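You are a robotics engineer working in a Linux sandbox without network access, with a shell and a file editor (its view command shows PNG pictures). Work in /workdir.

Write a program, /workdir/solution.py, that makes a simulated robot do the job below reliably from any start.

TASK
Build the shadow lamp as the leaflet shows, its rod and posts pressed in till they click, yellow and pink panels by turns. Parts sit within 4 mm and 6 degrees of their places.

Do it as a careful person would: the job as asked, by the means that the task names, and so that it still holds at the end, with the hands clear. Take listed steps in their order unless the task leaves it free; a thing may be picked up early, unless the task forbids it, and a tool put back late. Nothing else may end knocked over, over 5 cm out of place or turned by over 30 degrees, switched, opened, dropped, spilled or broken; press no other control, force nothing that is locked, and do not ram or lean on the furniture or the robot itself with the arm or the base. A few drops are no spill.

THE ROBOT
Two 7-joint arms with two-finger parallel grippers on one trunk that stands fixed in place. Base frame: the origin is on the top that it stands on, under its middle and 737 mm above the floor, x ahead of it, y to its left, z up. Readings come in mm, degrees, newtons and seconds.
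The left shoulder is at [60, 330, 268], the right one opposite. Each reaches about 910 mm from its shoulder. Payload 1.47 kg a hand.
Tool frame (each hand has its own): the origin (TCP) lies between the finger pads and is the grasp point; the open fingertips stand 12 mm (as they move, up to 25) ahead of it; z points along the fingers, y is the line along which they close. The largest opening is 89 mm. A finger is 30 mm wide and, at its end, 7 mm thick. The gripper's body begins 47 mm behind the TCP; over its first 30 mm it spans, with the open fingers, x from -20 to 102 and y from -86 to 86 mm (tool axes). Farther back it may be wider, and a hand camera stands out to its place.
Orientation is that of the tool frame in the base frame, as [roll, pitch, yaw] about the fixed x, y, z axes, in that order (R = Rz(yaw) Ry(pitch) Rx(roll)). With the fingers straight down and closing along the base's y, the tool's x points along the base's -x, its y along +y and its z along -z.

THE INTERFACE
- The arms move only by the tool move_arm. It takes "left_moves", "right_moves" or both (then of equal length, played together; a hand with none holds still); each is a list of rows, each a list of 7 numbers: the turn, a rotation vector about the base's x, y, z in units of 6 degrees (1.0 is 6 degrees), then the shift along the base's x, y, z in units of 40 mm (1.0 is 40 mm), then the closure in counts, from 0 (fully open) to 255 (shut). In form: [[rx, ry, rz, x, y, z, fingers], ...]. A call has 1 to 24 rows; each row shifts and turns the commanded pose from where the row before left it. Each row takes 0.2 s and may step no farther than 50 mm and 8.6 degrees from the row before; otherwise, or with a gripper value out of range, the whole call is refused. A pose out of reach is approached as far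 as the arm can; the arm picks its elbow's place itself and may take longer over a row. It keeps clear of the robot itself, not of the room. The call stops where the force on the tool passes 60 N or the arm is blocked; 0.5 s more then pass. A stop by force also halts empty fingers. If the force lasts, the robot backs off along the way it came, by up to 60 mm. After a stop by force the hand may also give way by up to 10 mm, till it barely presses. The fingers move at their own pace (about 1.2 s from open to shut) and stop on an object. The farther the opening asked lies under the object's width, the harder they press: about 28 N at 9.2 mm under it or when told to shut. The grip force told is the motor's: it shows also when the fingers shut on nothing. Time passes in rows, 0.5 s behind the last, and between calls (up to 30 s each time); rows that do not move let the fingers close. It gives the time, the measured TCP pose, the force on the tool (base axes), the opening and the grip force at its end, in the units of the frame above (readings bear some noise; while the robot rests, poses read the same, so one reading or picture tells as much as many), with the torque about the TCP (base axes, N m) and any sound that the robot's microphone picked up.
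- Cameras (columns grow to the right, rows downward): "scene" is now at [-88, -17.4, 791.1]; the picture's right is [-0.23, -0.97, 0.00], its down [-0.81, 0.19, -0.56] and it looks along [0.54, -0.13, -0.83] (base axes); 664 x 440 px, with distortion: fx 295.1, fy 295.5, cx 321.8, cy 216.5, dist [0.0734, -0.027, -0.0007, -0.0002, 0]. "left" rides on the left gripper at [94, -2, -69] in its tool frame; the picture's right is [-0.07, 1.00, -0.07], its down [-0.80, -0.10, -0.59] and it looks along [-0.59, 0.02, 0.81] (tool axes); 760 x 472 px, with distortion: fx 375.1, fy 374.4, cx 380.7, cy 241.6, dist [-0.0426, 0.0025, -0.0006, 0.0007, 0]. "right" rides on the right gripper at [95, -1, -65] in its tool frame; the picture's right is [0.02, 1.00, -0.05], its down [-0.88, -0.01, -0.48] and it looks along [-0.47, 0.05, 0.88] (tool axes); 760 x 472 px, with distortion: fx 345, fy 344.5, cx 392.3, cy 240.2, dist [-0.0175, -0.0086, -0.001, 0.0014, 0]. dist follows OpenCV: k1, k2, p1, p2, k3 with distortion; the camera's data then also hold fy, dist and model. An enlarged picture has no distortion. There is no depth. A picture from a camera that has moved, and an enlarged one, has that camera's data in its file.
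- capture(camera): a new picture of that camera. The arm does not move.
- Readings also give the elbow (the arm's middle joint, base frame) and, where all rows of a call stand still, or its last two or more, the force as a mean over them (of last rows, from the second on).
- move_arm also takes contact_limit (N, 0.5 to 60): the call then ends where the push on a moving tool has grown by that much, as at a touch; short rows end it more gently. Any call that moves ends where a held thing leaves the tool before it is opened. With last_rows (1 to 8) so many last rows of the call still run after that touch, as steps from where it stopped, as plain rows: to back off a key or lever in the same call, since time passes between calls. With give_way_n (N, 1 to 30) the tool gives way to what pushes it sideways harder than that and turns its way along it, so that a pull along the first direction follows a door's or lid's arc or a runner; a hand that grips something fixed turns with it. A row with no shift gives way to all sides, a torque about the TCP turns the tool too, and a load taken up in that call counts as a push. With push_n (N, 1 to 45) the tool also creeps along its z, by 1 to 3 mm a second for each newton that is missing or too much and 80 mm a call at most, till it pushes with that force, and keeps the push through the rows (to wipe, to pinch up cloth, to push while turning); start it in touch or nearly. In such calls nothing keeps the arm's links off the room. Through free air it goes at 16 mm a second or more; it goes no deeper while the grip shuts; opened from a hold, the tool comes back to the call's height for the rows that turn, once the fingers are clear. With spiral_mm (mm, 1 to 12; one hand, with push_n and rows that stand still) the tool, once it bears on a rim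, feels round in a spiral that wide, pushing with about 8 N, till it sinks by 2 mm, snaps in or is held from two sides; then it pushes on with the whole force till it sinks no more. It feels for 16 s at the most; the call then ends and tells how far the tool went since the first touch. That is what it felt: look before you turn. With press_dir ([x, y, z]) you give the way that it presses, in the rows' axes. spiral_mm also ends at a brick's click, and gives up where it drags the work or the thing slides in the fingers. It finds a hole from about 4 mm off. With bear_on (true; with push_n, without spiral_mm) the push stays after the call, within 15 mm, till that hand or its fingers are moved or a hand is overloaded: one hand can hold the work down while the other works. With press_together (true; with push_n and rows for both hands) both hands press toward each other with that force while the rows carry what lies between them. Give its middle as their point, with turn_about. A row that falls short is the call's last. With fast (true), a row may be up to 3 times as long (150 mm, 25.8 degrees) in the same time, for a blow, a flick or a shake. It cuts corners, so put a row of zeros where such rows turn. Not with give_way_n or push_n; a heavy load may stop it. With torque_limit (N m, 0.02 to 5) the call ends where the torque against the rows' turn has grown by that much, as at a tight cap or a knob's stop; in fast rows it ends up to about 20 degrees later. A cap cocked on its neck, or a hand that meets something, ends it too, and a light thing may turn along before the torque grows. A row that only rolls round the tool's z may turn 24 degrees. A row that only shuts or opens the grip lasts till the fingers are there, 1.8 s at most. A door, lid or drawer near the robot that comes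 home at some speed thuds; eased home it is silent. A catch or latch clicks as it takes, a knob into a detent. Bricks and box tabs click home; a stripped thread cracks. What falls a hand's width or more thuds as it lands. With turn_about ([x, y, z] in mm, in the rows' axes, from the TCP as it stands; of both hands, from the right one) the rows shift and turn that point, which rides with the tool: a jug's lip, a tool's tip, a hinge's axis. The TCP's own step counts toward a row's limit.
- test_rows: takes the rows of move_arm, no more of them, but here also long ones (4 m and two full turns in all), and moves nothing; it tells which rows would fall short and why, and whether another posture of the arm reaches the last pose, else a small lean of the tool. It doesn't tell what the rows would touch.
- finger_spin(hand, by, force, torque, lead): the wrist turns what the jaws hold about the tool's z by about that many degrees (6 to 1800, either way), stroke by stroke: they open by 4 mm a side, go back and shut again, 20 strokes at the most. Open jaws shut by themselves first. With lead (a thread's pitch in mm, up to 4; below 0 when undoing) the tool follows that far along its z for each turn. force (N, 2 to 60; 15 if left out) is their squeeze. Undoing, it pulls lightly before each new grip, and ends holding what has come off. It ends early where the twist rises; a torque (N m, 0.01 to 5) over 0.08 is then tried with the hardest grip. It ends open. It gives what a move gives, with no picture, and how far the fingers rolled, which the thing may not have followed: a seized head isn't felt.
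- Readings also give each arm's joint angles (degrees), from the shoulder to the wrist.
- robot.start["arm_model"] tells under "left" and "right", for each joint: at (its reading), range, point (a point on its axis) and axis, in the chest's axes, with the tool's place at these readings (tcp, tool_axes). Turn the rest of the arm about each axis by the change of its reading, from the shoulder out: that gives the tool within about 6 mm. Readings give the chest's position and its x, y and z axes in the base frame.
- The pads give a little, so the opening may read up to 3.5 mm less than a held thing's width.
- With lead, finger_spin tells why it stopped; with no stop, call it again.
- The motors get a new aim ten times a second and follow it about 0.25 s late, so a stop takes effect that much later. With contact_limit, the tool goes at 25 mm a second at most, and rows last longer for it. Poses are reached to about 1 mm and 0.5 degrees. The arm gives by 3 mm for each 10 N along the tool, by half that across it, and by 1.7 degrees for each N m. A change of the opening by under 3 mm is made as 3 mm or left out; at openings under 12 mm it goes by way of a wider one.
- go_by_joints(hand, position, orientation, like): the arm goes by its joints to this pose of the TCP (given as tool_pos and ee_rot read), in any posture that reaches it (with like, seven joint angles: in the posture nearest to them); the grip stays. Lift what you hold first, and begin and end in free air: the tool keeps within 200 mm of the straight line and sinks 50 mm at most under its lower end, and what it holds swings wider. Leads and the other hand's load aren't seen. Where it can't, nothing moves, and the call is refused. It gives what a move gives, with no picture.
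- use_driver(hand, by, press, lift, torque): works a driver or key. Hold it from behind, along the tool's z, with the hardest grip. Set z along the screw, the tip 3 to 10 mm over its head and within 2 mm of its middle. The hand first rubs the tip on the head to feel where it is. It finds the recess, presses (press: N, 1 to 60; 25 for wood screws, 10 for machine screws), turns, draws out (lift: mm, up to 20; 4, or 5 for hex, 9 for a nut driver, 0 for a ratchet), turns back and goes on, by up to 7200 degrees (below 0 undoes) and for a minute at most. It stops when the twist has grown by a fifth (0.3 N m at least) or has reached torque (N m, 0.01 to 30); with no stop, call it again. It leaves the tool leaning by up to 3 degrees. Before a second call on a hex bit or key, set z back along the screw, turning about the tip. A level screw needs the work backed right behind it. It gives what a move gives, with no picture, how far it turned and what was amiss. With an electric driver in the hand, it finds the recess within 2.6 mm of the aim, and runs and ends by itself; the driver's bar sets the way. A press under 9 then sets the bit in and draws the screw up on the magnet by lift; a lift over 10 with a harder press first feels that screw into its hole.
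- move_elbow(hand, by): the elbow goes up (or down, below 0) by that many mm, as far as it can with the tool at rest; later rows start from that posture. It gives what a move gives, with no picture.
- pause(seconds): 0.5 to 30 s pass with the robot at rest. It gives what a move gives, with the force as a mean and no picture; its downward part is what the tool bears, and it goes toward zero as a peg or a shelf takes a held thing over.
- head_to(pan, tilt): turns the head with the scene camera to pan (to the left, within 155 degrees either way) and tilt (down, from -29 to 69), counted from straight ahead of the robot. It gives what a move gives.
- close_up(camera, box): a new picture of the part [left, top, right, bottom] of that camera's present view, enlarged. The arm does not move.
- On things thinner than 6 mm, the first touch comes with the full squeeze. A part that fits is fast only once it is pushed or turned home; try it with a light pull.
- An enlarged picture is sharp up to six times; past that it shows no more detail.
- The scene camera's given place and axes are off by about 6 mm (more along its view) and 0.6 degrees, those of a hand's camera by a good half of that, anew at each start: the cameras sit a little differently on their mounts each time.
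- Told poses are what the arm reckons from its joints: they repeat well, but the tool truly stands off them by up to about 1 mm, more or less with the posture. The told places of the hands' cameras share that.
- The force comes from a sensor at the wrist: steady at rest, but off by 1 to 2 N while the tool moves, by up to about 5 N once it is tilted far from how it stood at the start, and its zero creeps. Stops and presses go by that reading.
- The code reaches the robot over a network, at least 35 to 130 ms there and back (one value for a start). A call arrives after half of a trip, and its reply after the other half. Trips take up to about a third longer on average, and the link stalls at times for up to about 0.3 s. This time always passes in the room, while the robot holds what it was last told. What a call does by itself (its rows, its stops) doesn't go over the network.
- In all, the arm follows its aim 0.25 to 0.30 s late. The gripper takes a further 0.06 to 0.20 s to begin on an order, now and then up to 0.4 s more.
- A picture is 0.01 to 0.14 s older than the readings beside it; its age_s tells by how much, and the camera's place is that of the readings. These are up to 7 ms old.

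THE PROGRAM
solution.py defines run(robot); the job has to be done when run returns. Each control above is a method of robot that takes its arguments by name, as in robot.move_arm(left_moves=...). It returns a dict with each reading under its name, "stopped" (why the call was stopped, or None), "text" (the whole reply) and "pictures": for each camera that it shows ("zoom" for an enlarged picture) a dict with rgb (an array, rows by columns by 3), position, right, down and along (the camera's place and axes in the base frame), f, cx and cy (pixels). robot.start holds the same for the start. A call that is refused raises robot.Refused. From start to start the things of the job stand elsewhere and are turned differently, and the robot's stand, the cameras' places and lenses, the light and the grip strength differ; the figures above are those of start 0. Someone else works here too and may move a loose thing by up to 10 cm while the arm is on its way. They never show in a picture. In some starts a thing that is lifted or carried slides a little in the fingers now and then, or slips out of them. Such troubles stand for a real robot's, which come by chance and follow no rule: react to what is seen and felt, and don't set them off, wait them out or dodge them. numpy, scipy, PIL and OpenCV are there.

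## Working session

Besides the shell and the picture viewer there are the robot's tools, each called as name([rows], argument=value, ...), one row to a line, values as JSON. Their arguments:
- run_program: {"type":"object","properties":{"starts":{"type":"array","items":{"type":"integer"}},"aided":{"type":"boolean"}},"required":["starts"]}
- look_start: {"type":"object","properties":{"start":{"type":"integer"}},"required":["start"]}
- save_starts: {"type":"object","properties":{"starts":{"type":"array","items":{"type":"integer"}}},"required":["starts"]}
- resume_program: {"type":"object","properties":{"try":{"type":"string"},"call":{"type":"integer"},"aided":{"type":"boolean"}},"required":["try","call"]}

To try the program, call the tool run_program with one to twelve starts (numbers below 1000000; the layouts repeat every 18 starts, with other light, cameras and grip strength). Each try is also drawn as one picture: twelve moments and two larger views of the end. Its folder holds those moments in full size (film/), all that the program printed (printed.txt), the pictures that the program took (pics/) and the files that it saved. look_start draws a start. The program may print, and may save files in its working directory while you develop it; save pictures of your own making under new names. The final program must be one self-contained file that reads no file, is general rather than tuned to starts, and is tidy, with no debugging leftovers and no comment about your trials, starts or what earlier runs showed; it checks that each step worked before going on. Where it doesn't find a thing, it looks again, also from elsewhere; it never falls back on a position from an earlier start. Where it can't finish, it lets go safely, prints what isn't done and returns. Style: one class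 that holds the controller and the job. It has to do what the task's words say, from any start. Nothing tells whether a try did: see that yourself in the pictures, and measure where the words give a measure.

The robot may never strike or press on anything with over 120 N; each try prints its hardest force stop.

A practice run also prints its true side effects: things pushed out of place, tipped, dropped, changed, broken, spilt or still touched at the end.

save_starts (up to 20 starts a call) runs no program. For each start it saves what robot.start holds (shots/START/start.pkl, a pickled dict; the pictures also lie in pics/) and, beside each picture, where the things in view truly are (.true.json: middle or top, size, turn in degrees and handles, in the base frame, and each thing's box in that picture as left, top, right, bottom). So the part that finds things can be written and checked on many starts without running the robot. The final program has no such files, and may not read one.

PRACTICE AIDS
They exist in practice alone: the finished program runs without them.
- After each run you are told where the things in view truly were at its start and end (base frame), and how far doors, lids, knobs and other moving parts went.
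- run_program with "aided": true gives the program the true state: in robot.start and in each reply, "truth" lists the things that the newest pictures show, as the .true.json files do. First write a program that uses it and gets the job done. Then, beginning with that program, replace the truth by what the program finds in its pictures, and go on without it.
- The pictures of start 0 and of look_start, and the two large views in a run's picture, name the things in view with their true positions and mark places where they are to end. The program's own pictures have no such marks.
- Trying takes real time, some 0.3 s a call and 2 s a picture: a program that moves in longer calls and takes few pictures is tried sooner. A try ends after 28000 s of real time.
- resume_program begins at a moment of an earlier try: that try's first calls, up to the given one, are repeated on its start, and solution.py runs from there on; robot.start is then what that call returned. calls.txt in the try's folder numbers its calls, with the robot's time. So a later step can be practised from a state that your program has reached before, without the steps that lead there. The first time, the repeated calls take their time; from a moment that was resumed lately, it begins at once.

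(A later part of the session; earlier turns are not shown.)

```bash
cd /workdir && wc -l src/*.py tmp/dev.py && cat src/m_control.py
```

```text
  152 src/a_geo.py
  128 src/b_shapes.py
  323 src/c_vision.py
   97 src/d_robot.py
  220 src/m_control.py
   65 src/n_survey.py
  225 src/p_job.py
   87 tmp/dev.py
 1297 total
# ---------------------------------------------------------------- the controller and the job

HIGH = 350
COARSE_TO_FINE = [8, 6, 4, 3, 2, 1.4, 1, 0.7, 0.5, 0.4]

# How each kind is handled. It is gripped at the height `grip`, `ahead` of the TCP, where it is `width`
# thick, with the fingertips above `floor`. The hand measures it from `look` above that grip, clears its
# top at `clear` and draws off by `leave`. It meets its seat's rim at `entry` above the seat, is in under
# `home`, and is let go at `drop`.
HANDLING = dict(
    rod=Record(grip=107, ahead=13, floor=90, width=5.7, opening=15, look=45, clear=28, leave=45, lean=1.0,
               entry=11.4, home=5, drop=0, symmetry=15, tilts=range(-30, 31, 10), offsets=(0, -6, 6)),
    ring=Record(grip=9, ahead=18, floor=2.5, width=39.5, opening=52, look=70, clear=24, leave=95, lean=1.5,
                entry=108.6, home=60, drop=36, symmetry=15, tilts=range(-40, 41, 10), offsets=(0,)),
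    drum=Record(grip=77, ahead=17, floor=70.5, width=17.3, opening=30, look=70, clear=20, leave=60, lean=0.1,
                entry=14, home=9.5, drop=0, symmetry=15, tilts=range(-20, 21, 10), offsets=(0,)),
    post=Record(grip=131, ahead=10, floor=110, width=9.6, opening=19, look=62, clear=45, leave=62, lean=0.3,
                entry=11.4, home=5, drop=0, symmetry=15, tilts=range(-30, 31, 10), offsets=(0, -6, 6)),
    panel=Record(grip=127, ahead=13, floor=108, width=4, opening=15, look=48, clear=30, leave=62, lean=0.1,
                 entry=13.3, home=4, drop=0, symmetry=180, tilts=range(-35, 36, 5), offsets=(0, -8, 8)),
    roof=Record(grip=41, ahead=15, floor=31, width=21.2, opening=34, look=90, clear=28, leave=80, lean=0.1,
                entry=13.5, home=3, drop=0, symmetry=60, tilts=range(-20, 21, 10), offsets=(0,)))


def gripped(kind, pose, height):
    """A part's pose in the tool frame once the closing pads have centred and squared it."""
    pivot = apply(pose, UP * height)
    if kind == 'panel':
        turn = rotation(swing(pose[:3, 1], pose[:3, 1] * [0, 1, 0]))
    else:
        turn = rotation(swing(pose[:3, 2], pose[:3, 2] * [1, 0, 1]))
    return frame(turn, pivot * [1, 0, 1]) @ shifted(pose, -pivot)


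class LampBuilder:
    def __init__(self, robot):
        self.robot, self.reply = robot, robot.start
        chest = np.array(robot.start['chest position'])
        self.shoulder = {hand: chest + robot.start['arm_model'][hand]['point'][0] for hand in HANDS}
        self.closure = {hand: 0 for hand in HANDS}
        self.correction = {hand: np.eye(4) for hand in HANDS}
        self.camera = {hand: make_view(robot.start['pictures'][hand]) for hand in HANDS}
        for hand, camera in self.camera.items():
            camera.pose = inverse(self.pose(hand)) @ camera.pose
        self.fixtures = np.vstack([ball_chain(s * [1, 1, 0], s + UP * 40, 72, 16) for s in self.shoulder.values()]
                                  + [ball_chain(ORIGIN, UP * 800, 65, 30)])
        self.leaflet = np.zeros((0, 4))
        self.loose, self.built, self.holders = [], [], []
        self.base = self.board = self.shapes = self.size = self.busy = None
        self.clicked = False

    # ------------------------------------------------------------ moving

    def pose(self, hand):
        turn = Rotation.from_euler('xyz', self.reply[hand + '_ee_rot'], degrees=True)
        return frame(turn.as_matrix(), self.reply[hand + '_tool_pos'])

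    def force(self, hand):
        return np.array(self.reply[hand + '_force'])

    def width(self, hand):
        return self.reply[hand + '_grip_width']

    def require(self, condition, trouble):
        if not condition:
            raise RuntimeError(trouble)

    def send(self, hand, steps, **limits):
        """Plays steps (turn in degrees, shift in mm); False if something stopped them."""
        rows = [[*map(float, np.divide(step, [6, 6, 6, 40, 40, 40])), self.closure[hand]] for step in steps]
        for i in range(0, len(rows), 24):
            self.reply = self.robot.move_arm(**{hand + '_moves': rows[i:i + 24]}, **limits)
            self.clicked |= any(sound in str(self.reply.get('heard')) for sound in ('snap', 'click'))
            if self.reply['stopped']:
                return False
        return True

    def move(self, hand, *goals, step=46, rest=0, **limits):
        path = [self.pose(hand)]
        for goal in goals:
            path += list(sweep(self.shoulder[hand], path[-1], goal, step))
        path = np.array(path + path[-1:] * rest)
        turns = turn_vector(path[1:, :3, :3] @ np.swapaxes(path[:-1, :3, :3], 1, 2))
        return self.send(hand, np.c_[turns, np.diff(path[:, :3, 3], axis=0)], **limits)

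    def grip(self, hand, opening):
        self.closure[hand] = int(np.clip(round((89.6 - opening) / 0.351), 0, 255))
        self.send(hand, np.zeros((2, 6)))

    def is_at(self, hand, goal, tolerance=4):
        error = inverse(goal) @ self.pose(hand)
        return max(np.linalg.norm(error[:3, 3]), 2 * np.linalg.norm(turn_vector(error[:3, :3]))) < tolerance

    def swing_to(self, hand, goal):
        """Goes by the joints to a pose high above the work, ending with the elbow up."""
        arm, side = arm_posture(self.shoulder[hand], goal), 1 if hand == 'right' else -1
        lean = np.interp(arm.stretch, [250, 640], [-60, 30])
        like = [side * arm.bearing, lean, 0, 90 - lean, 0, arm.bend + 15, -side * arm.spin]
        angles = Rotation.from_matrix(goal[:3, :3]).as_euler('xyz', degrees=True)
        try:
            self.reply = self.robot.go_by_joints(hand=hand, position=goal[:3, 3].tolist(),
                                                 orientation=angles.tolist(), like=list(map(float, like)))
        except self.robot.Refused:
            self.move(hand, *self.leg(hand, self.pose(hand), goal))

    def leg(self, hand, start, goal):
        return within_reach(self.shoulder[hand], sweep(self.shoulder[hand], start, goal, 36))

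    def obstacles(self, skip=None):
        things = [p for p in self.loose + self.built + self.holders + [self.base] if p and p is not skip]
        return np.vstack([self.fixtures, self.leaflet] + [balls_at(p.pose, p.shape.balls) for p in things])

    def route(self, hand, goal, load):
        """Poses that lead up, across at the lowest clear height, and down to the goal."""
        start, balls = self.pose(hand), self.obstacles()
        for height in np.arange(min(HIGH, max(start[2, 3], goal[2, 3])), HIGH + 70, 15):
            a, b = at_least(start, height), at_least(goal, height)
            across = within_reach(self.shoulder[hand], [a, *sweep(self.shoulder[hand], a, b, 12)])
            if ((load is None or load_gap(across, load, balls).min() > 22)
                    and hand_gap(across, self.width(hand), balls).min() > 14):
                break
        legs = [self.leg(hand, p, q) for p, q in ((start, a), (a, b), (b, goal)) if not np.allclose(p, q)]
        return [pose for leg in legs for pose in (*leg, leg[-1], leg[-1])][:-2] + [goal]

    def travel(self, hand, goal, load=None):
        if self.busy not in (None, hand):
            self.park(self.busy)
        self.busy, start = hand, self.pose(hand)
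        spin = np.ptp(arm_posture(self.shoulder[hand], np.array([start, goal])).spin)
        if load is None and (spin > 50 or abs(self.reply[hand + '_joint angles'][2]) > 35):
            self.move(hand, *self.leg(hand, start, at_least(start, HIGH)))
            self.swing_to(hand, within_reach(self.shoulder[hand], at_least(goal, HIGH)))
        self.require(self.move(hand, *self.route(hand, goal, load), rest=1), 'the arm was stopped on its way')
        if not self.is_at(hand, goal):
            self.move(hand, goal, rest=1)
        self.require(self.is_at(hand, goal), 'the arm fell short')

    def park(self, hand):
        outward = 25 if hand == 'left' else -25
        self.move(hand, *self.leg(hand, self.pose(hand), at_least(self.pose(hand), HIGH + 20)))
        self.swing_to(hand, frame(tool_turn(outward), self.shoulder[hand] * [1, 1, 0] + polar(270, outward, 400)))
        self.busy = None

    # ------------------------------------------------------------ looking

    def look(self, hand, points=None, margin=12):
        """A picture from the hand, enlarged to what surrounds the points if there are any."""
        tool, camera = self.pose(hand), self.camera[hand]
        if points is None:
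            picture = self.robot.capture(camera=hand)['pictures'][hand]
        else:
            around = np.reshape(points, (-1, 1, 3)) + margin * np.vstack([np.eye(3), -np.eye(3)])
            size = np.array(camera.image.shape[1::-1])
            pixels = project(camera, apply(inverse(tool), around.reshape(-1, 3))).clip(0, size)
            half = size / 2 * np.clip((np.ptp(pixels, axis=0) / size).max(), 0.2, 0.9)
            middle = np.clip((pixels.min(0) + pixels.max(0)) / 2, half, size - half)
            box = [int(v) for v in (*(middle - half), *(middle + half))]
            picture = self.robot.close_up(camera=hand, box=box)['pictures']['zoom']
        return make_view(picture, self.correction[hand], finger_solids(tool, self.width(hand)))

    def go_and_see(self, hand, target, earlier, distance=400):
        """Takes a picture of the target from another side than the earlier views did."""
        eye, shoulder = self.camera[hand].pose[:3, 3], self.shoulder[hand]
        turns = tool_turn(*combinations(range(0, 360, 15), range(-15, 50, 10)))
        poses = frame(turns, target - turns @ (eye + distance * unit(np.array([-0.35, 0, 1]))))
        poses = poses[(reach_margin(shoulder, poses) > 15) & (poses[:, 2, 3] > 315)]
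        self.require(len(poses), 'there is no place to look from')
        sights = apply(poses, eye) - target
        novelty = np.min([angle_between(sights, view.pose[:3, 3] - target) for view in earlier]
                         + [np.full(len(poses), 40)], axis=0)
        merit = (novelty - 0.6 * np.abs(angle_between(sights, UP) - 22)
                 - 0.03 * np.abs(arm_posture(shoulder, poses).spin) + hand_gap(poses, 89, self.fixtures))
        self.travel(hand, poses[merit.argmax()])
        return self.look(hand)

    def nearer_hand(self, target):
        return min(HANDS, key=lambda hand: abs(np.linalg.norm((target - self.shoulder[hand])[:2]) - 440))

    def correct_camera(self, hand, by, views):
        self.correction[hand] = self.correction[hand] @ by
        for view in views + [self.camera[hand]]:
            view.pose = view.pose @ by

    def calibrate(self, hand, target):
        """Finds how the camera truly sits, by its own fingers and by the base seen from four sides."""
        camera, views, close = self.camera[hand], [], []
        for _ in range(4):
            views.append(self.go_and_see(hand, target + UP * 30, views))
            close.append(self.look(hand, target + UP * 20, 130))
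        fingers = best(fit(fingers_shape(self.width(hand)), frame(place=guess),
                           [Record(**{**vars(view), 'pose': camera.pose, 'solids': camera.solids}) for view in views],
                           [0.2, 0.2, 0.2, 5, 5, 6], COARSE_TO_FINE[2:] + [0.25], anchor=camera.pose)
                       for guess in (ORIGIN, [4, 0, 4], [-4, 0, -4], [0, 5, 0], [0, -5, 0]))
        self.require(fingers.support > 0.5, 'the camera does not see its fingers')
        self.correct_camera(hand, inverse(fingers.pose @ camera.pose) @ camera.pose, views + close)
        base = best(fit(SHAPES['base'], frame(about_z(15 * i), target), [view], [0.01, 0.01, 10, 15, 15, 15],
                        [12] + COARSE_TO_FINE[:7]) for view in close[:2] for i in range(4))
        base = fit(SHAPES['base'], base.pose, close, [0.003, 0.003, 5, 15, 15, 15, 4], COARSE_TO_FINE,
                   pivot=apply(inverse(camera.pose), UP * 8))
        self.require(base.support > 0.55, 'the base was not found')
        self.correct_camera(hand, base.seat, views)
        return base, views

    def find_workplace(self):
        """Finds the board, the base and the kit's size; gives the views that were taken for it."""
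        middle, self.board = find_board(make_view(self.robot.capture(camera='scene')['pictures']['scene']))
        nearer = self.nearer_hand(middle)
        bases, views = zip(*[self.calibrate(hand, middle) for hand in sorted(HANDS, key=nearer.__eq__)])
        self.size = np.mean([base.size for base in bases])
        self.shapes = {kind: scaled(shape, self.size) for kind, shape in SHAPES.items()}
        self.base = Record(kind='base', shape=self.shapes['base'], pose=bases[-1].pose)
        self.board = shifted(self.board, np.mean([base.pose[:3, 3] for base in bases], axis=0) - middle)
        return views[0] + views[1]

    def views_of(self, target, count=4):
        views = []
        for _ in range(count):
            views.append(self.go_and_see(self.nearer_hand(target), target, views))
        return views
```

```bash
cd /workdir && cat src/p_job.py
```

```text
    # ------------------------------------------------------------ choosing a grip

    def grips(self, part):
        """The ways to hold a part: its pose in the tool frame, and what speaks against each."""
        rule = HANDLING[part.kind]
        for tilt, offset in zip(*combinations(rule.tilts, rule.offsets)):
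            turn = tool_turn(0, tilt)
            tool = frame(turn, [offset, 0, rule.grip * self.size] - turn @ UP * rule.ahead)
            lowest = apply(tool, [[-15, 0, FINGERTIP], [15, 0, FINGERTIP]])[:, 2].min()
            yield inverse(raised(tool, max(0, rule.floor * self.size - lowest))), 0.2 * abs(tilt) + 0.3 * abs(offset)

    def rate(self, part, pose, held):
        """Tool poses that hold a part at this pose, all round it, and their cost for each hand."""
        rule = HANDLING[part.kind]
        tools = pose @ frame(about_z(np.arange(0, 360, rule.symmetry))) @ inverse(held)
        balls = self.obstacles(skip=part)
        balls = balls[(np.linalg.norm(balls[:, :2] - pose[:2, 3], axis=1) < 330)
                      & (balls[:, 2] > tools[:, 2, 3].min() - 60)]
        gap = hand_gap(tools, rule.opening, balls)
        gap = np.minimum(gap, apply(tools, [116, 0, -57])[:, 2] - self.board[2, 3] - 35)
        cost = 0.25 * (14 - gap).clip(0) ** 2 + 0.1 * (25 - gap).clip(0) + 300 * (2 - gap).clip(0)
        if len(balls):
            for height in (0, 0.5 * rule.grip):
                sight = ball_chain([92, 0, -66], apply(held, UP * height), 0, 20)[:16]
                cost += 0.2 * (12 - load_gap(tools, sight, balls)).clip(0, 15)
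        costs = {}
        for hand, shoulder in self.shoulder.items():
            margin = np.minimum.reduce([reach_margin(shoulder, raised(tools, z)) + z / 8 for z in (0, 160)])
            costs[hand] = (cost + 0.1 * (40 - margin).clip(0) + 20 * (-margin).clip(0)
                           + 0.02 * np.abs(arm_posture(shoulder, tools).spin))
        return tools, costs

    def plan(self, parts, seats):
        """Chooses part, seat, hand and grip so that the hand has most room and reach at both ends."""
        choice = Record(cost=np.inf)
        for held, bias in sorted(self.grips(parts[0]), key=lambda grip: grip[1]):
            if bias > choice.cost:
                break
            ends = [(seat, *self.rate(parts[0], raised(self.base.pose @ seat, HANDLING[parts[0].kind].drop), held))
                    for seat in seats]
            for part in parts:
                picks, first = self.rate(part, part.pose, held)
                for (seat, places, second), hand in itertools.product(ends, HANDS):
                    spins = [arm_posture(self.shoulder[hand], tools).spin for tools in (picks, places)]
                    tried = sum(25.0 * (np.linalg.norm(picks[:, :3, :3] - tool[:3, :3], axis=(1, 2)) < 0.6)
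                                for other, tool in part.failures if other == hand)
                    cost = (np.add.outer(first[hand] + tried, second[hand]) + bias + 2 * (hand != self.busy)
                            + 0.02 * np.abs(np.subtract.outer(*spins)))
                    i, j = np.unravel_index(cost.argmin(), cost.shape)
                    if cost[i, j] < choice.cost:
                        choice = Record(cost=cost[i, j], part=part, seat=seat, hand=hand,
                                        pick=inverse(part.pose) @ picks[i], place=inverse(self.base.pose) @ places[j])
        self.require(choice.cost < 400, 'no hand can get at it')
        return choice

    # ------------------------------------------------------------ picking up

    def settle(self, hand, goal, point=ORIGIN, tolerance=0.35):
        """Moves to a pose, then nudges until the point that rides with the tool is where it should be."""
        self.require(self.move(hand, goal, step=12, rest=1), 'the hand met something')
        for _ in range(4):
            error = apply(goal, point) - apply(self.pose(hand), point)
            if np.linalg.norm(error * [1, 1, 0.3]) < tolerance:
                break
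            self.send(hand, [[0, 0, 0, *error], np.zeros(6)])

    def sight_part(self, hand, part, grasp):
        """Measures a loose part from close above; False if it is no longer there."""
        view = self.look(hand, apply(part.pose, part.shape.edges[:, :3]))
        lean = HANDLING[part.kind].lean
        found = fit(part.shape, part.pose, [view], [lean, lean, 1, 2.5, 2.5, 0.5], COARSE_TO_FINE[3:] + [0.3],
                    self.others(part) + self.holders)
        if found.support > 0.4:
            part.pose = found.pose
        return found.support > 0.4

    def pick(self, plan):
        hand, part, rule = plan.hand, plan.part, HANDLING[plan.part.kind]
        grasp = part.pose @ plan.pick
        above = raised(grasp, rule.look)
        if part.kind == 'panel':
            beside = above @ frame(place=[[0, -35, 0], [0, 35, 0]])
            above = beside[np.minimum(reach_margin(self.shoulder[hand], beside) + 20,
                                      hand_gap(beside, rule.opening, self.obstacles())).argmax()]
        self.grip(hand, rule.opening)
        self.travel(hand, within_reach(self.shoulder[hand], above))
        self.require(self.sight_part(hand, part, grasp), 'it is not where it was')
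        grasp = part.pose @ plan.pick
        self.move(hand, raised(grasp, rule.look - 8))
        self.settle(hand, raised(grasp, rule.clear), UP * 15, 0.7)
        self.require(self.move(hand, raised(grasp, 2), step=5, contact_limit=4), 'the fingers met something')
        self.settle(hand, grasp, UP * 15, 0.5)
        held = inverse(self.pose(hand)) @ part.pose
        self.grip(hand, 0)
        self.require(abs(self.width(hand) + 1.5 - rule.width * self.size) < 3, 'the fingers missed it')
        plan.held, plan.width = gripped(part.kind, held, rule.grip * self.size), self.width(hand)
        self.loose = [other for other in self.loose if other is not part]

    # ------------------------------------------------------------ putting in

    def tool_for(self, plan, offset):
        """The tool's pose that brings the held part to its seat plus the offset."""
        seat = self.base.pose @ plan.seat
        turned = bearing((inverse(plan.seat) @ plan.place @ plan.held)[:3, 0])
        if plan.part.kind in ('panel', 'roof'):
            turned -= wrap(turned, HANDLING[plan.part.kind].symmetry)
        return seat @ frame(about_z(turned), offset) @ inverse(plan.held)

    def sight_seat(self, plan):
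        """Measures the base and the part in the fingers in the same pictures."""
        hand, part, tool = plan.hand, plan.part, self.pose(plan.hand)
        part.pose = tool @ plan.held
        views = [self.look(hand), self.look(hand, self.base.pose @ plan.seat @ [0, 0, 12, 1] @ np.eye(4, 3), 45)
                 if part.kind in STICKS + ('panel',) else self.look(hand, self.base.pose[:3, 3], 100)]
        found = fit(self.base.shape, self.base.pose, views, [0.003, 0.003, 1, 2, 2, 0.3],
                    COARSE_TO_FINE[3:] + [0.3], self.others(None) + [part])
        self.require(found.support > 0.5, 'the base is not where it was')
        self.set_base(found.pose)
        found = fit(part.shape, part.pose, views, [0.3, 0.7, 0.3, 0.3, 0.4, 0.3], [1.4, 1, 0.7, 0.5, 0.3, 0.2],
                    self.built, anchor=tool @ frame(place=UP * 12))
        self.require(found.support > 0.35, 'it has slipped in the fingers')
        plan.held = inverse(tool) @ found.pose

    def insert(self, plan):
        """Lowers the held part into its seat, trying round about where it meets the rim."""
        hand, rule = plan.hand, HANDLING[plan.part.kind]
        entry = rule.entry * self.size
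        tip = apply(plan.held, ORIGIN)
        for aside in [ORIGIN] + [polar(r, a) for r in (1.4, 2.8) for a in (0, 180, 90, 270)]:
            self.settle(hand, self.tool_for(plan, aside + UP * (entry + 2.5)), tip)
            self.move(hand, self.tool_for(plan, aside + UP * (rule.drop or -1.5)), step=3, contact_limit=4)
            height = (inverse(self.base.pose @ plan.seat) @ self.pose(hand) @ plan.held)[2, 3]
            if height < rule.home:
                return
            self.move(hand, raised(self.pose(hand), entry + 4 - height), step=10)
        self.require(False, 'it does not go in')

    def press(self, hand, limit, depth):
        """Pushes straight down in small steps until the part clicks or the force is reached."""
        start, idle, gone = self.pose(hand), self.force(hand), np.zeros(3)
        for _ in range(30):
            load, moved = self.force(hand) - idle, (self.pose(hand) - start)[:3, 3]
            if self.clicked or load[2] > limit or moved[2] < -depth:
                break
            step = np.append(0.15 * load[:2] - moved[:2], -2.0)
            gone += step
            if not self.send(hand, [[0, 0, 0, *step]]):
                return
        if gone.any():
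            self.send(hand, [[0, 0, 0, *-gone / 4]] * 4)

    def press_on_tip(self, plan):
        """Presses a rod or post that stands in its socket home with the shut fingertips."""
        hand, part = plan.hand, plan.part
        tip = apply(part.pose, UP * part.shape.edges[:, 2].max())
        turn = tool_turn(bearing(self.pose(hand)[:3, 0]))
        goal = frame(turn, tip + UP * (FINGERTIP + 3))
        self.grip(hand, 0)
        self.move(hand, raised(goal, 8))
        self.settle(hand, goal, UP * FINGERTIP, 0.5)
        self.press(hand, 48, 16)
        self.move(hand, raised(goal, 20))

    def place(self, plan):
        hand, part, rule = plan.hand, plan.part, HANDLING[plan.part.kind]
        hover = np.array([0, -10.5 if part.kind == 'panel' else 0, rule.entry * self.size + 10])
        self.move(hand, raised(self.pose(hand), 12), step=6)
        self.travel(hand, self.tool_for(plan, hover), balls_at(plan.held, part.shape.balls))
        self.sight_seat(plan)
        self.clicked = False
        self.insert(plan)
        if part.kind in STICKS:
            self.press(hand, 6, 3)
        part.pose = self.pose(hand) @ plan.held
        self.grip(hand, rule.opening)
        plan.held = None
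        self.move(hand, *self.leg(hand, self.pose(hand), raised(self.pose(hand), rule.leave)))
        self.require(self.is_seated(plan), 'it does not sit in its place')
        if part.kind in STICKS and not self.clicked:
            self.press_on_tip(plan)
            self.require(self.clicked, 'it did not click')
        part.seat = plan.seat
        self.built.append(part)
        self.set_base(self.base.pose)

    def is_seated(self, plan):
        part, seat = plan.part, self.base.pose @ plan.seat
        view = self.look(plan.hand, apply(seat, part.shape.edges[:, :3]))
        found = fit(part.shape, seat, [view], [2, 2, 1, 0.5, 0.5, 2], COARSE_TO_FINE[3:], self.built + [self.base])
        part.pose = found.pose
        return found.support > 0.3

    # ------------------------------------------------------------ the job

    def survey(self, views=()):
        zones = [apply(self.board, [x, 0, 70]) for x in ((-230, 230) if views else (-230, 0, 230))]
        zones.sort(key=lambda zone: self.nearer_hand(zone) != self.busy)
        self.find_parts(list(views) + [view for zone in zones for view in self.views_of(zone)])

    def steps(self):
        """The leaflet's steps: the name of the part and its seats, in the base's frame."""
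        def seats(height, radius=0.0, angles=(-90,)):
            return [frame(about_z(a + 90), self.size * polar(radius, a, height)) for a in angles]
        return [('rod', seats(11.8)), ('ring', seats(23.3)), ('drum', seats(61)),
                ('post', seats(11.8, 75, range(0, 360, 60))),
                ('yellow panel', seats(11.8, 64.95, range(30, 360, 120))),
                ('pink panel', seats(11.8, 64.95, range(90, 360, 120))), ('roof', seats(155.8))]

    def assemble(self):
        for name, seats in self.steps():
            while seats := [seat for seat in seats if not any(np.allclose(seat, p.seat) for p in self.built)]:
                plan = self.plan([part for part in self.loose if part.name == name], seats)
                self.pick(plan)
                self.place(plan)

    def run(self):
        for hand in HANDS:
            self.park(hand)
        self.survey(self.find_workplace())
        self.assemble()
        self.park(self.busy)


def run(robot):
    LampBuilder(robot).run()
```

```bash
cd /workdir && cat src/n_survey.py src/d_robot.py tmp/dev.py
```

```text
    def find_parts(self, views):
        """Finds the base and all that is still loose in the views."""
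        x, y = np.meshgrid(np.arange(-430, 430, CELL), np.arange(-240, 240, CELL))
        grid = apply(self.board, np.dstack([x, y, 0 * x]))
        colours = top_view(views, grid + UP * 10)
        if not len(self.leaflet):
            self.find_leaflet(colours)
        self.loose, self.holders = [], []
        for kind, (count, least) in KIT.items():
            count -= sum(part.kind == kind for part in self.built)
            found = self.candidates(kind, views, grid, colours) if count else []
            for _ in range(count):
                found = [part for part in found if self.is_free(part)]
                for part in found:
                    part.support = own_support(part, views, self.loose)
                if not found or best(found).support < least:
                    break
                if kind == 'base':
                    self.set_base(best(found).pose)
                else:
                    (self.holders if kind == 'holder' else self.loose).append(best(found))
        for part in self.loose:
            part.name = part.kind
            if part.kind == 'panel':
                part.name = 'pink panel' if pinkness(part, views, self.others(part)) > 0.7 else 'yellow panel'

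    def candidates(self, kind, views, grid, colours):
        shape, leeway, reaches = self.shapes[kind], [0.1, 0.1, 3, 2, 2, 0.3], [2, 1.2, 0.6]
        guesses = standing_guesses(kind, shape, self.size, views, self.board, grid)
        if kind == 'ring':
            guesses = ring_guesses(guesses, colours, self.board, grid)
            leeway, reaches = [6, 6, 0.1, 4, 4, 3], [4, 3] + reaches
        parts = [Record(kind=kind, shape=shape, pose=pose, failures=[]) for pose in guesses]
        parts = [part for part in parts if self.is_free(part)]
        for part in parts:
            found = fit(shape, part.pose, nearest_views(views, part.pose[:3, 3] + UP * 50, 9), leeway, reaches)
            part.pose, part.support = found.pose, found.support
        parts.sort(key=lambda part: -part.support)
        return [part for i, part in enumerate(parts)
                if all(np.linalg.norm(part.pose - better.pose) > 2 for better in parts[:i])]

    def find_leaflet(self, colours):
        """The leaflet leans away from that long side of the board beyond which there is most paper."""
        paper = np.percentile(colours.min(2) ** 2 / (colours.max(2) + 1), 75, axis=1)
        side = 1 if paper[-30:].mean() > paper[:30].mean() else -1
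        x, z = combinations(range(-300, 301, 20), range(0, 261, 20))
        y = side * (BOARD[1] + 5 + 0.5 * z)
        self.leaflet = balls_at(self.board, np.c_[x, y, z, np.full(len(x), 18)])

    def is_free(self, part):
        """Whether a supposed part stands clear of the base and of those that are already found."""
        known = self.holders if part.kind == 'holder' else self.loose
        return part.kind == 'base' or (np.linalg.norm((part.pose - self.base.pose)[:2, 3]) > 80
                                       and not any(overlap(part, other) for other in known))

    def others(self, part):
        return [other for other in self.loose + self.built if other is not part]

    def set_base(self, pose):
        """Takes a new pose of the base, with its corners counted as before; what is built goes along."""
        turned = bearing(pose[:3, 0]) - bearing(self.base.pose[:3, 0])
        self.base.pose = pose @ frame(about_z(wrap(turned, 60) - turned))
        for part in self.built:
            part.pose = self.base.pose @ part.seat

# ---------------------------------------------------------------- the robot's build

def arm_posture(shoulder, poses):
    """How an arm with its elbow up holds these tool poses."""
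    x, z = poses[..., :3, 0], poses[..., :3, 2]
    flange = poses[..., :3, 3] - 247 * z - shoulder
    forearm = unit(unit(flange * [1, 1, 0]) - 0.3 * UP)
    crank = unit(forearm - (forearm * z).sum(-1, keepdims=True) * z)
    wrist = flange - 76 * crank
    spin = np.arctan2((np.cross(x, crank) * z).sum(-1), (crank * x).sum(-1))
    return Record(stretch=np.linalg.norm(wrist, axis=-1), spin=np.degrees(spin),
                  radius=(wrist * unit(flange * [1, 1, 0])).sum(-1), bearing=bearing(flange),
                  bend=angle_between(forearm, z))


def reach_margin(shoulder, poses):
    """How far tool poses lie inside the arm's range; below zero they are outside."""
    arm = arm_posture(shoulder, poses)
    return np.min([640 - arm.stretch, arm.stretch - 190, arm.radius - 110,
                   2 * (155 - np.abs(arm.spin)), 2 * (arm.bend - 15), 2 * (135 - arm.bend)], axis=0)


def sweep(shoulder, start, goal, step):
    """Poses from start to goal, turning the way round that the last joint allows."""
    swings = [swing(-UP, pose[:3, 2]) for pose in (start, goal)]
    yaws = [bearing(rotation(-s) @ pose[:3, 0]) for s, pose in zip(swings, (start, goal))]
    shift = goal[:3, 3] - start[:3, 3]
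    short = wrap(yaws[1] - yaws[0])
    for turn in (short, short - np.copysign(360, short)):
        angle = abs(turn) + np.linalg.norm(swings[1] - swings[0])
        n = int(max(np.linalg.norm(shift) / step, angle / 8.2)) + 1
        t = np.arange(1, n + 1)[:, None] / n
        turns = rotation(swings[0] + t * (swings[1] - swings[0])) @ tool_turn(yaws[0] + t[:, 0] * turn)
        poses = frame(turns, start[:3, 3] + t * shift)
        spins = arm_posture(shoulder, np.vstack([start[None], poses])).spin
        if abs(short) < 20 or np.abs(np.diff(spins)).max() < 180:
            break
    return poses


def within_reach(shoulder, poses):
    """The poses, each drawn toward the shoulder or pushed from it as far as the arm needs."""
    poses = np.array(poses)
    for _ in range(80):
        arm = arm_posture(shoulder, poses)
        way = 1.0 * ((arm.stretch < 200) | (arm.radius < 115)) - (arm.stretch > 641)
        if not way.any():
            break
        poses[..., :3, 3] += 3 * way[..., None] * about_z(arm.bearing)[..., 0]
    return poses


def hand_boxes(opening):
    """The hand as boxes in its tool frame, fingers first: rows of middle and half size."""
    w, back = opening / 2, np.interp(opening, [45, 58, 75, 89], [0, 1.9, 6, 11.6])
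    finger = [(15, w, w + 7, -19, FINGERTIP), (9.5, w + 7, w + 14, -19, 13), (10, w, w + 21, -19, -3),
              (15, w, w + 33, -36, -19), (15, w, 55 + 0.85 * w, -50, -36)]
    spans = [(-x, x, *sorted([side * y0, side * y1]), z0 - back, z1 - back)
             for x, y0, y1, z0, z1 in finger for side in (-1, 1)]
    spans += [(-24, 24, -55 - 0.7 * w, 55 + 0.7 * w, -77, -47), (-33, 33, -55, 55, -120, -77),
              (-40, 40, -55, 55, -160, -120), (-60, 0, -32, 32, -128, -83), (-55, 55, -55, 55, -340, -160),
              (66, 116, -23, 23, -112, -57), (0, 90, -20, 20, -130, -66)]
    spans = np.reshape(spans, (-1, 3, 2))
    return np.hstack([spans.mean(2), np.diff(spans)[..., 0] / 2])


def finger_solids(tool, opening):
    return solids_at(tool, np.array([block(b[:3], b[3:]) for b in hand_boxes(opening)[:8]]))


def hand_gap(poses, opening, balls):
    """The least distance, up to 40 mm, between the hand at each pose and the balls."""
    local = np.float32(apply(inverse(poses), balls[:, :3]))
    radii = np.broadcast_to(np.float32(balls[:, 3]), local.shape[:2])
    near = (np.abs(local - np.float32([28, 0, -158])) < np.float32([128, 135, 222]) + radii[..., None]).all(2)
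    gaps = np.full(near.shape, 40, np.float32)
    points, least = local[near], np.inf
    for box in np.float32(hand_boxes(opening)):
        least = np.minimum(least, ((np.abs(points - box[:3]) - box[3:]).clip(0) ** 2).sum(1))
    gaps[near] = np.sqrt(least) - radii[near]
    return gaps.min(1, initial=40)


def load_gap(poses, load, balls):
    """The least distance, up to 40 mm, between balls that ride at each pose and the fixed balls."""
    distances, nearest = cKDTree(balls[:, :3]).query(apply(poses, load[:, :3]))
    return (distances - balls[nearest, 3] - load[:, 3]).min(1).clip(None, 40)


def balls_at(pose, balls):
    return np.c_[apply(pose, balls[:, :3]), balls[:, 3]]


def ball_chain(a, b, radius, n):
    return np.c_[segment(a, b, n)[:, :3], np.full(n, radius)]




# ======================= development hooks (not part of the final program)
import pickle,time,sys,traceback,base64,zlib
np.set_printoptions(suppress=True,precision=1,linewidth=200)
_T0=time.time();_G=Record(n=0,b=None,out=open('log.txt','w'),truth=None,pic=0)
def log(*a): print(f'[{_G.n}]',*a,file=_G.out,flush=True)
class _Proxy:
    def __init__(s,r): s.r=r;s.start=r.start;s.Refused=r.Refused
    def __getattr__(s,k):
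        def call(**kw):
            _G.n+=1
            try: o=getattr(s.r,k)(**kw)
            except s.Refused as e: log('REFUSED',k,e);raise
            if o.get('stopped') or o.get('heard'): log('  ev',str(o.get('stopped'))[:110],'|',o.get('heard'))
            if k in('capture','close_up'): _G.truth=o.get('truth');_G.pic=_G.n
            return o
        return call
def _six(T): return np.r_[turn_vector(T[:3,:3]),T[:3,3]]
def _true(shape,pose):
    T=_G.truth
    if not T: return ''
    T=T['things'] if isinstance(T,dict) else T
    kind=[k for k,s in _G.b.shapes.items() if s is shape]
    T=[t for t in T if kind and kind[0] in t['name']]
    if not T: return ''
    c=apply(pose,UP*(shape.edges[:,2].max()+5.7*(kind[0]=='ring'))/2);t=min(T,key=lambda t:np.linalg.norm(c-t['centre']))
    return f"est-true {c-t['centre']} tilt {angle_between(pose[:3,2],UP):.1f}/{t['tilt']}"
_fit=fit
def fit(shape,pose,views,leeway,reaches,others=(),**kw):
    r=_fit(shape,pose,views,leeway,reaches,others,**kw);f=sys._getframe(1)
    while f.f_code.co_name in('<genexpr>','best'): f=f.f_back
    who=f.f_code.co_name
    if who not in('calibrate','candidates'):
        A=kw.get('anchor');kind=[k for k,s in _G.b.shapes.items() if s is shape]
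        d=_six(inverse(A)@r.pose@inverse(pose)@A) if A is not None else np.r_[turn_vector(r.pose[:3,:3]@pose[:3,:3].T),(r.pose-pose)[:3,3]]
        log('  fit',who,*kind,f'sup {r.support:.2f} n {r.count} strain {r.strain:.1f} d',d,_true(shape,r.pose))
        for v in views:
            P=apply(r.pose,outline(shape,apply(inverse(r.pose),v.pose[:3,3]))[:,:3]);P=P[in_sight(v,P,others)]
            _G.marks.setdefault(getattr(v,'n',0),[]).append(np.float32(project(v,P)))
        _G.fits.append(dict(n=_G.n,who=who,kind=kind,size=_G.b.size,pose=pose,views=[getattr(v,'n',0) for v in views],leeway=leeway,reaches=reaches,others=[(o.kind,o.pose) for o in others],kw=kw,out=r.pose))
    return r
_G.marks={};_G.fits=[];_G.views={}
class Dev(LampBuilder):
    def look(s,hand,*a,**k):
        v=super().look(hand,*a,**k);v.n=_G.n;_G.views[v.n]=Record(**{**vars(v),'image':None,'blurred':{},'tool':s.pose(hand)});return v
    def calibrate(s,hand,target):
        b,v=super().calibrate(hand,target);c=s.correction[hand];s.info[hand]=(b,c);log('cal',hand,b.pose[:3,3],round(b.size,4),round(b.support,2),_six(c).round(2).tolist());return b,v
    def find_parts(s,views):
        V=[Record(**{**vars(v),'blurred':{}}) for v in views]
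        pickle.dump(dict(V=V,info=s.info,base=s.base.pose,board=s.board,size=s.size,built=[(p.kind,p.seat) for p in s.built]),open('log.pkl' if not len(s.leaflet) else f'survey{_G.n}.pkl','wb'))
        super().find_parts(views);log('found',' '.join(f'{p.name[:3]}{p.support*100:.0f}@{p.pose[0,3]:.0f},{p.pose[1,3]:.0f}'+('L' if p.pose[2,2]<.9 else '') for p in s.loose),'holders',len(s.holders))
    def plan(s,parts,seats):
        st={k:v for k,v in vars(s).items() if k not in('robot','reply')};st['camera']={h:Record(**{**vars(c),'blurred':{},'image':c.image*0}) for h,c in s.camera.items()}
        open(f'state{_G.n}.pkl','wb').write(zlib.compress(pickle.dumps(st)))
        t=time.time();p=super().plan(parts,seats);a=p.part.pose@p.pick;b=s.base.pose@p.place;sh=s.shoulder[p.hand];op=HANDLING[p.part.kind].opening
        log('PLAN',p.part.name,p.part.pose[:3,3],p.hand,f'cost {p.cost:.0f} tilt {90-angle_between(a[:3,0],UP):.0f} spin {arm_posture(sh,a).spin:.0f}>{arm_posture(sh,b).spin:.0f} gap {hand_gap(a[None],op,s.obstacles(p.part))[0]:.1f},{hand_gap(b[None],op,s.obstacles(p.part))[0]:.1f} reach {reach_margin(sh,a):.0f},{reach_margin(sh,b):.0f} {time.time()-t:.0f}s t={s.reply["time_s"]:.0f} real={time.time()-_T0:.0f}');return p
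    def require(s,c,t):
        if not c: log('FAIL',t)
        super().require(c,t)
    def travel(s,hand,goal,*a,**k):
        try: return super().travel(hand,goal,*a,**k)
        finally:
            if s.loose or s.built: log('  at',goal[:3,3],'err',_six(inverse(goal)@s.pose(hand)),'J',np.round(s.reply[hand+'_joint angles']).astype(int),'w',s.width(hand))
    def send(s,hand,steps,**k):
        ok=super().send(hand,steps,**k);f=sys._getframe(1)
        if f.f_code.co_name=='move': f=f.f_back
        who=f.f_code.co_name;p=getattr(_G,'plan',None)
        if who in('insert','press') or (not ok):
            rel=(inverse(s.base.pose@p.seat)@s.pose(hand)@p.held)[:3,3] if p and p.held is not None else s.pose(hand)[:3,3]
            log('   ',who,rel,'F',s.force(hand),'w',s.width(hand))
        return ok
    def place(s,p):
        _G.plan=p
        try: return super().place(p)
        finally: _G.plan=None
def run(robot):
    r=_Proxy(robot)
    try:
        if '_STATE' in globals():
            b=_G.b=Dev.__new__(Dev);vars(b).update(pickle.loads(zlib.decompress(base64.b85decode(_STATE))));b.robot=r;b.reply=r.start;_G.n=_CALL;b.assemble()
        else:
            b=_G.b=Dev(r);b.info={};b.run()
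    except Exception:
        log(traceback.format_exc());print(traceback.format_exc()[-300:])
    pickle.dump(dict(marks=_G.marks,fits=_G.fits,views=_G.views),open('marks.pkl','wb'))
    print('built',len(b.built),'fails',open('log.txt').read().count('FAIL'),'real',round(time.time()-_T0))
```

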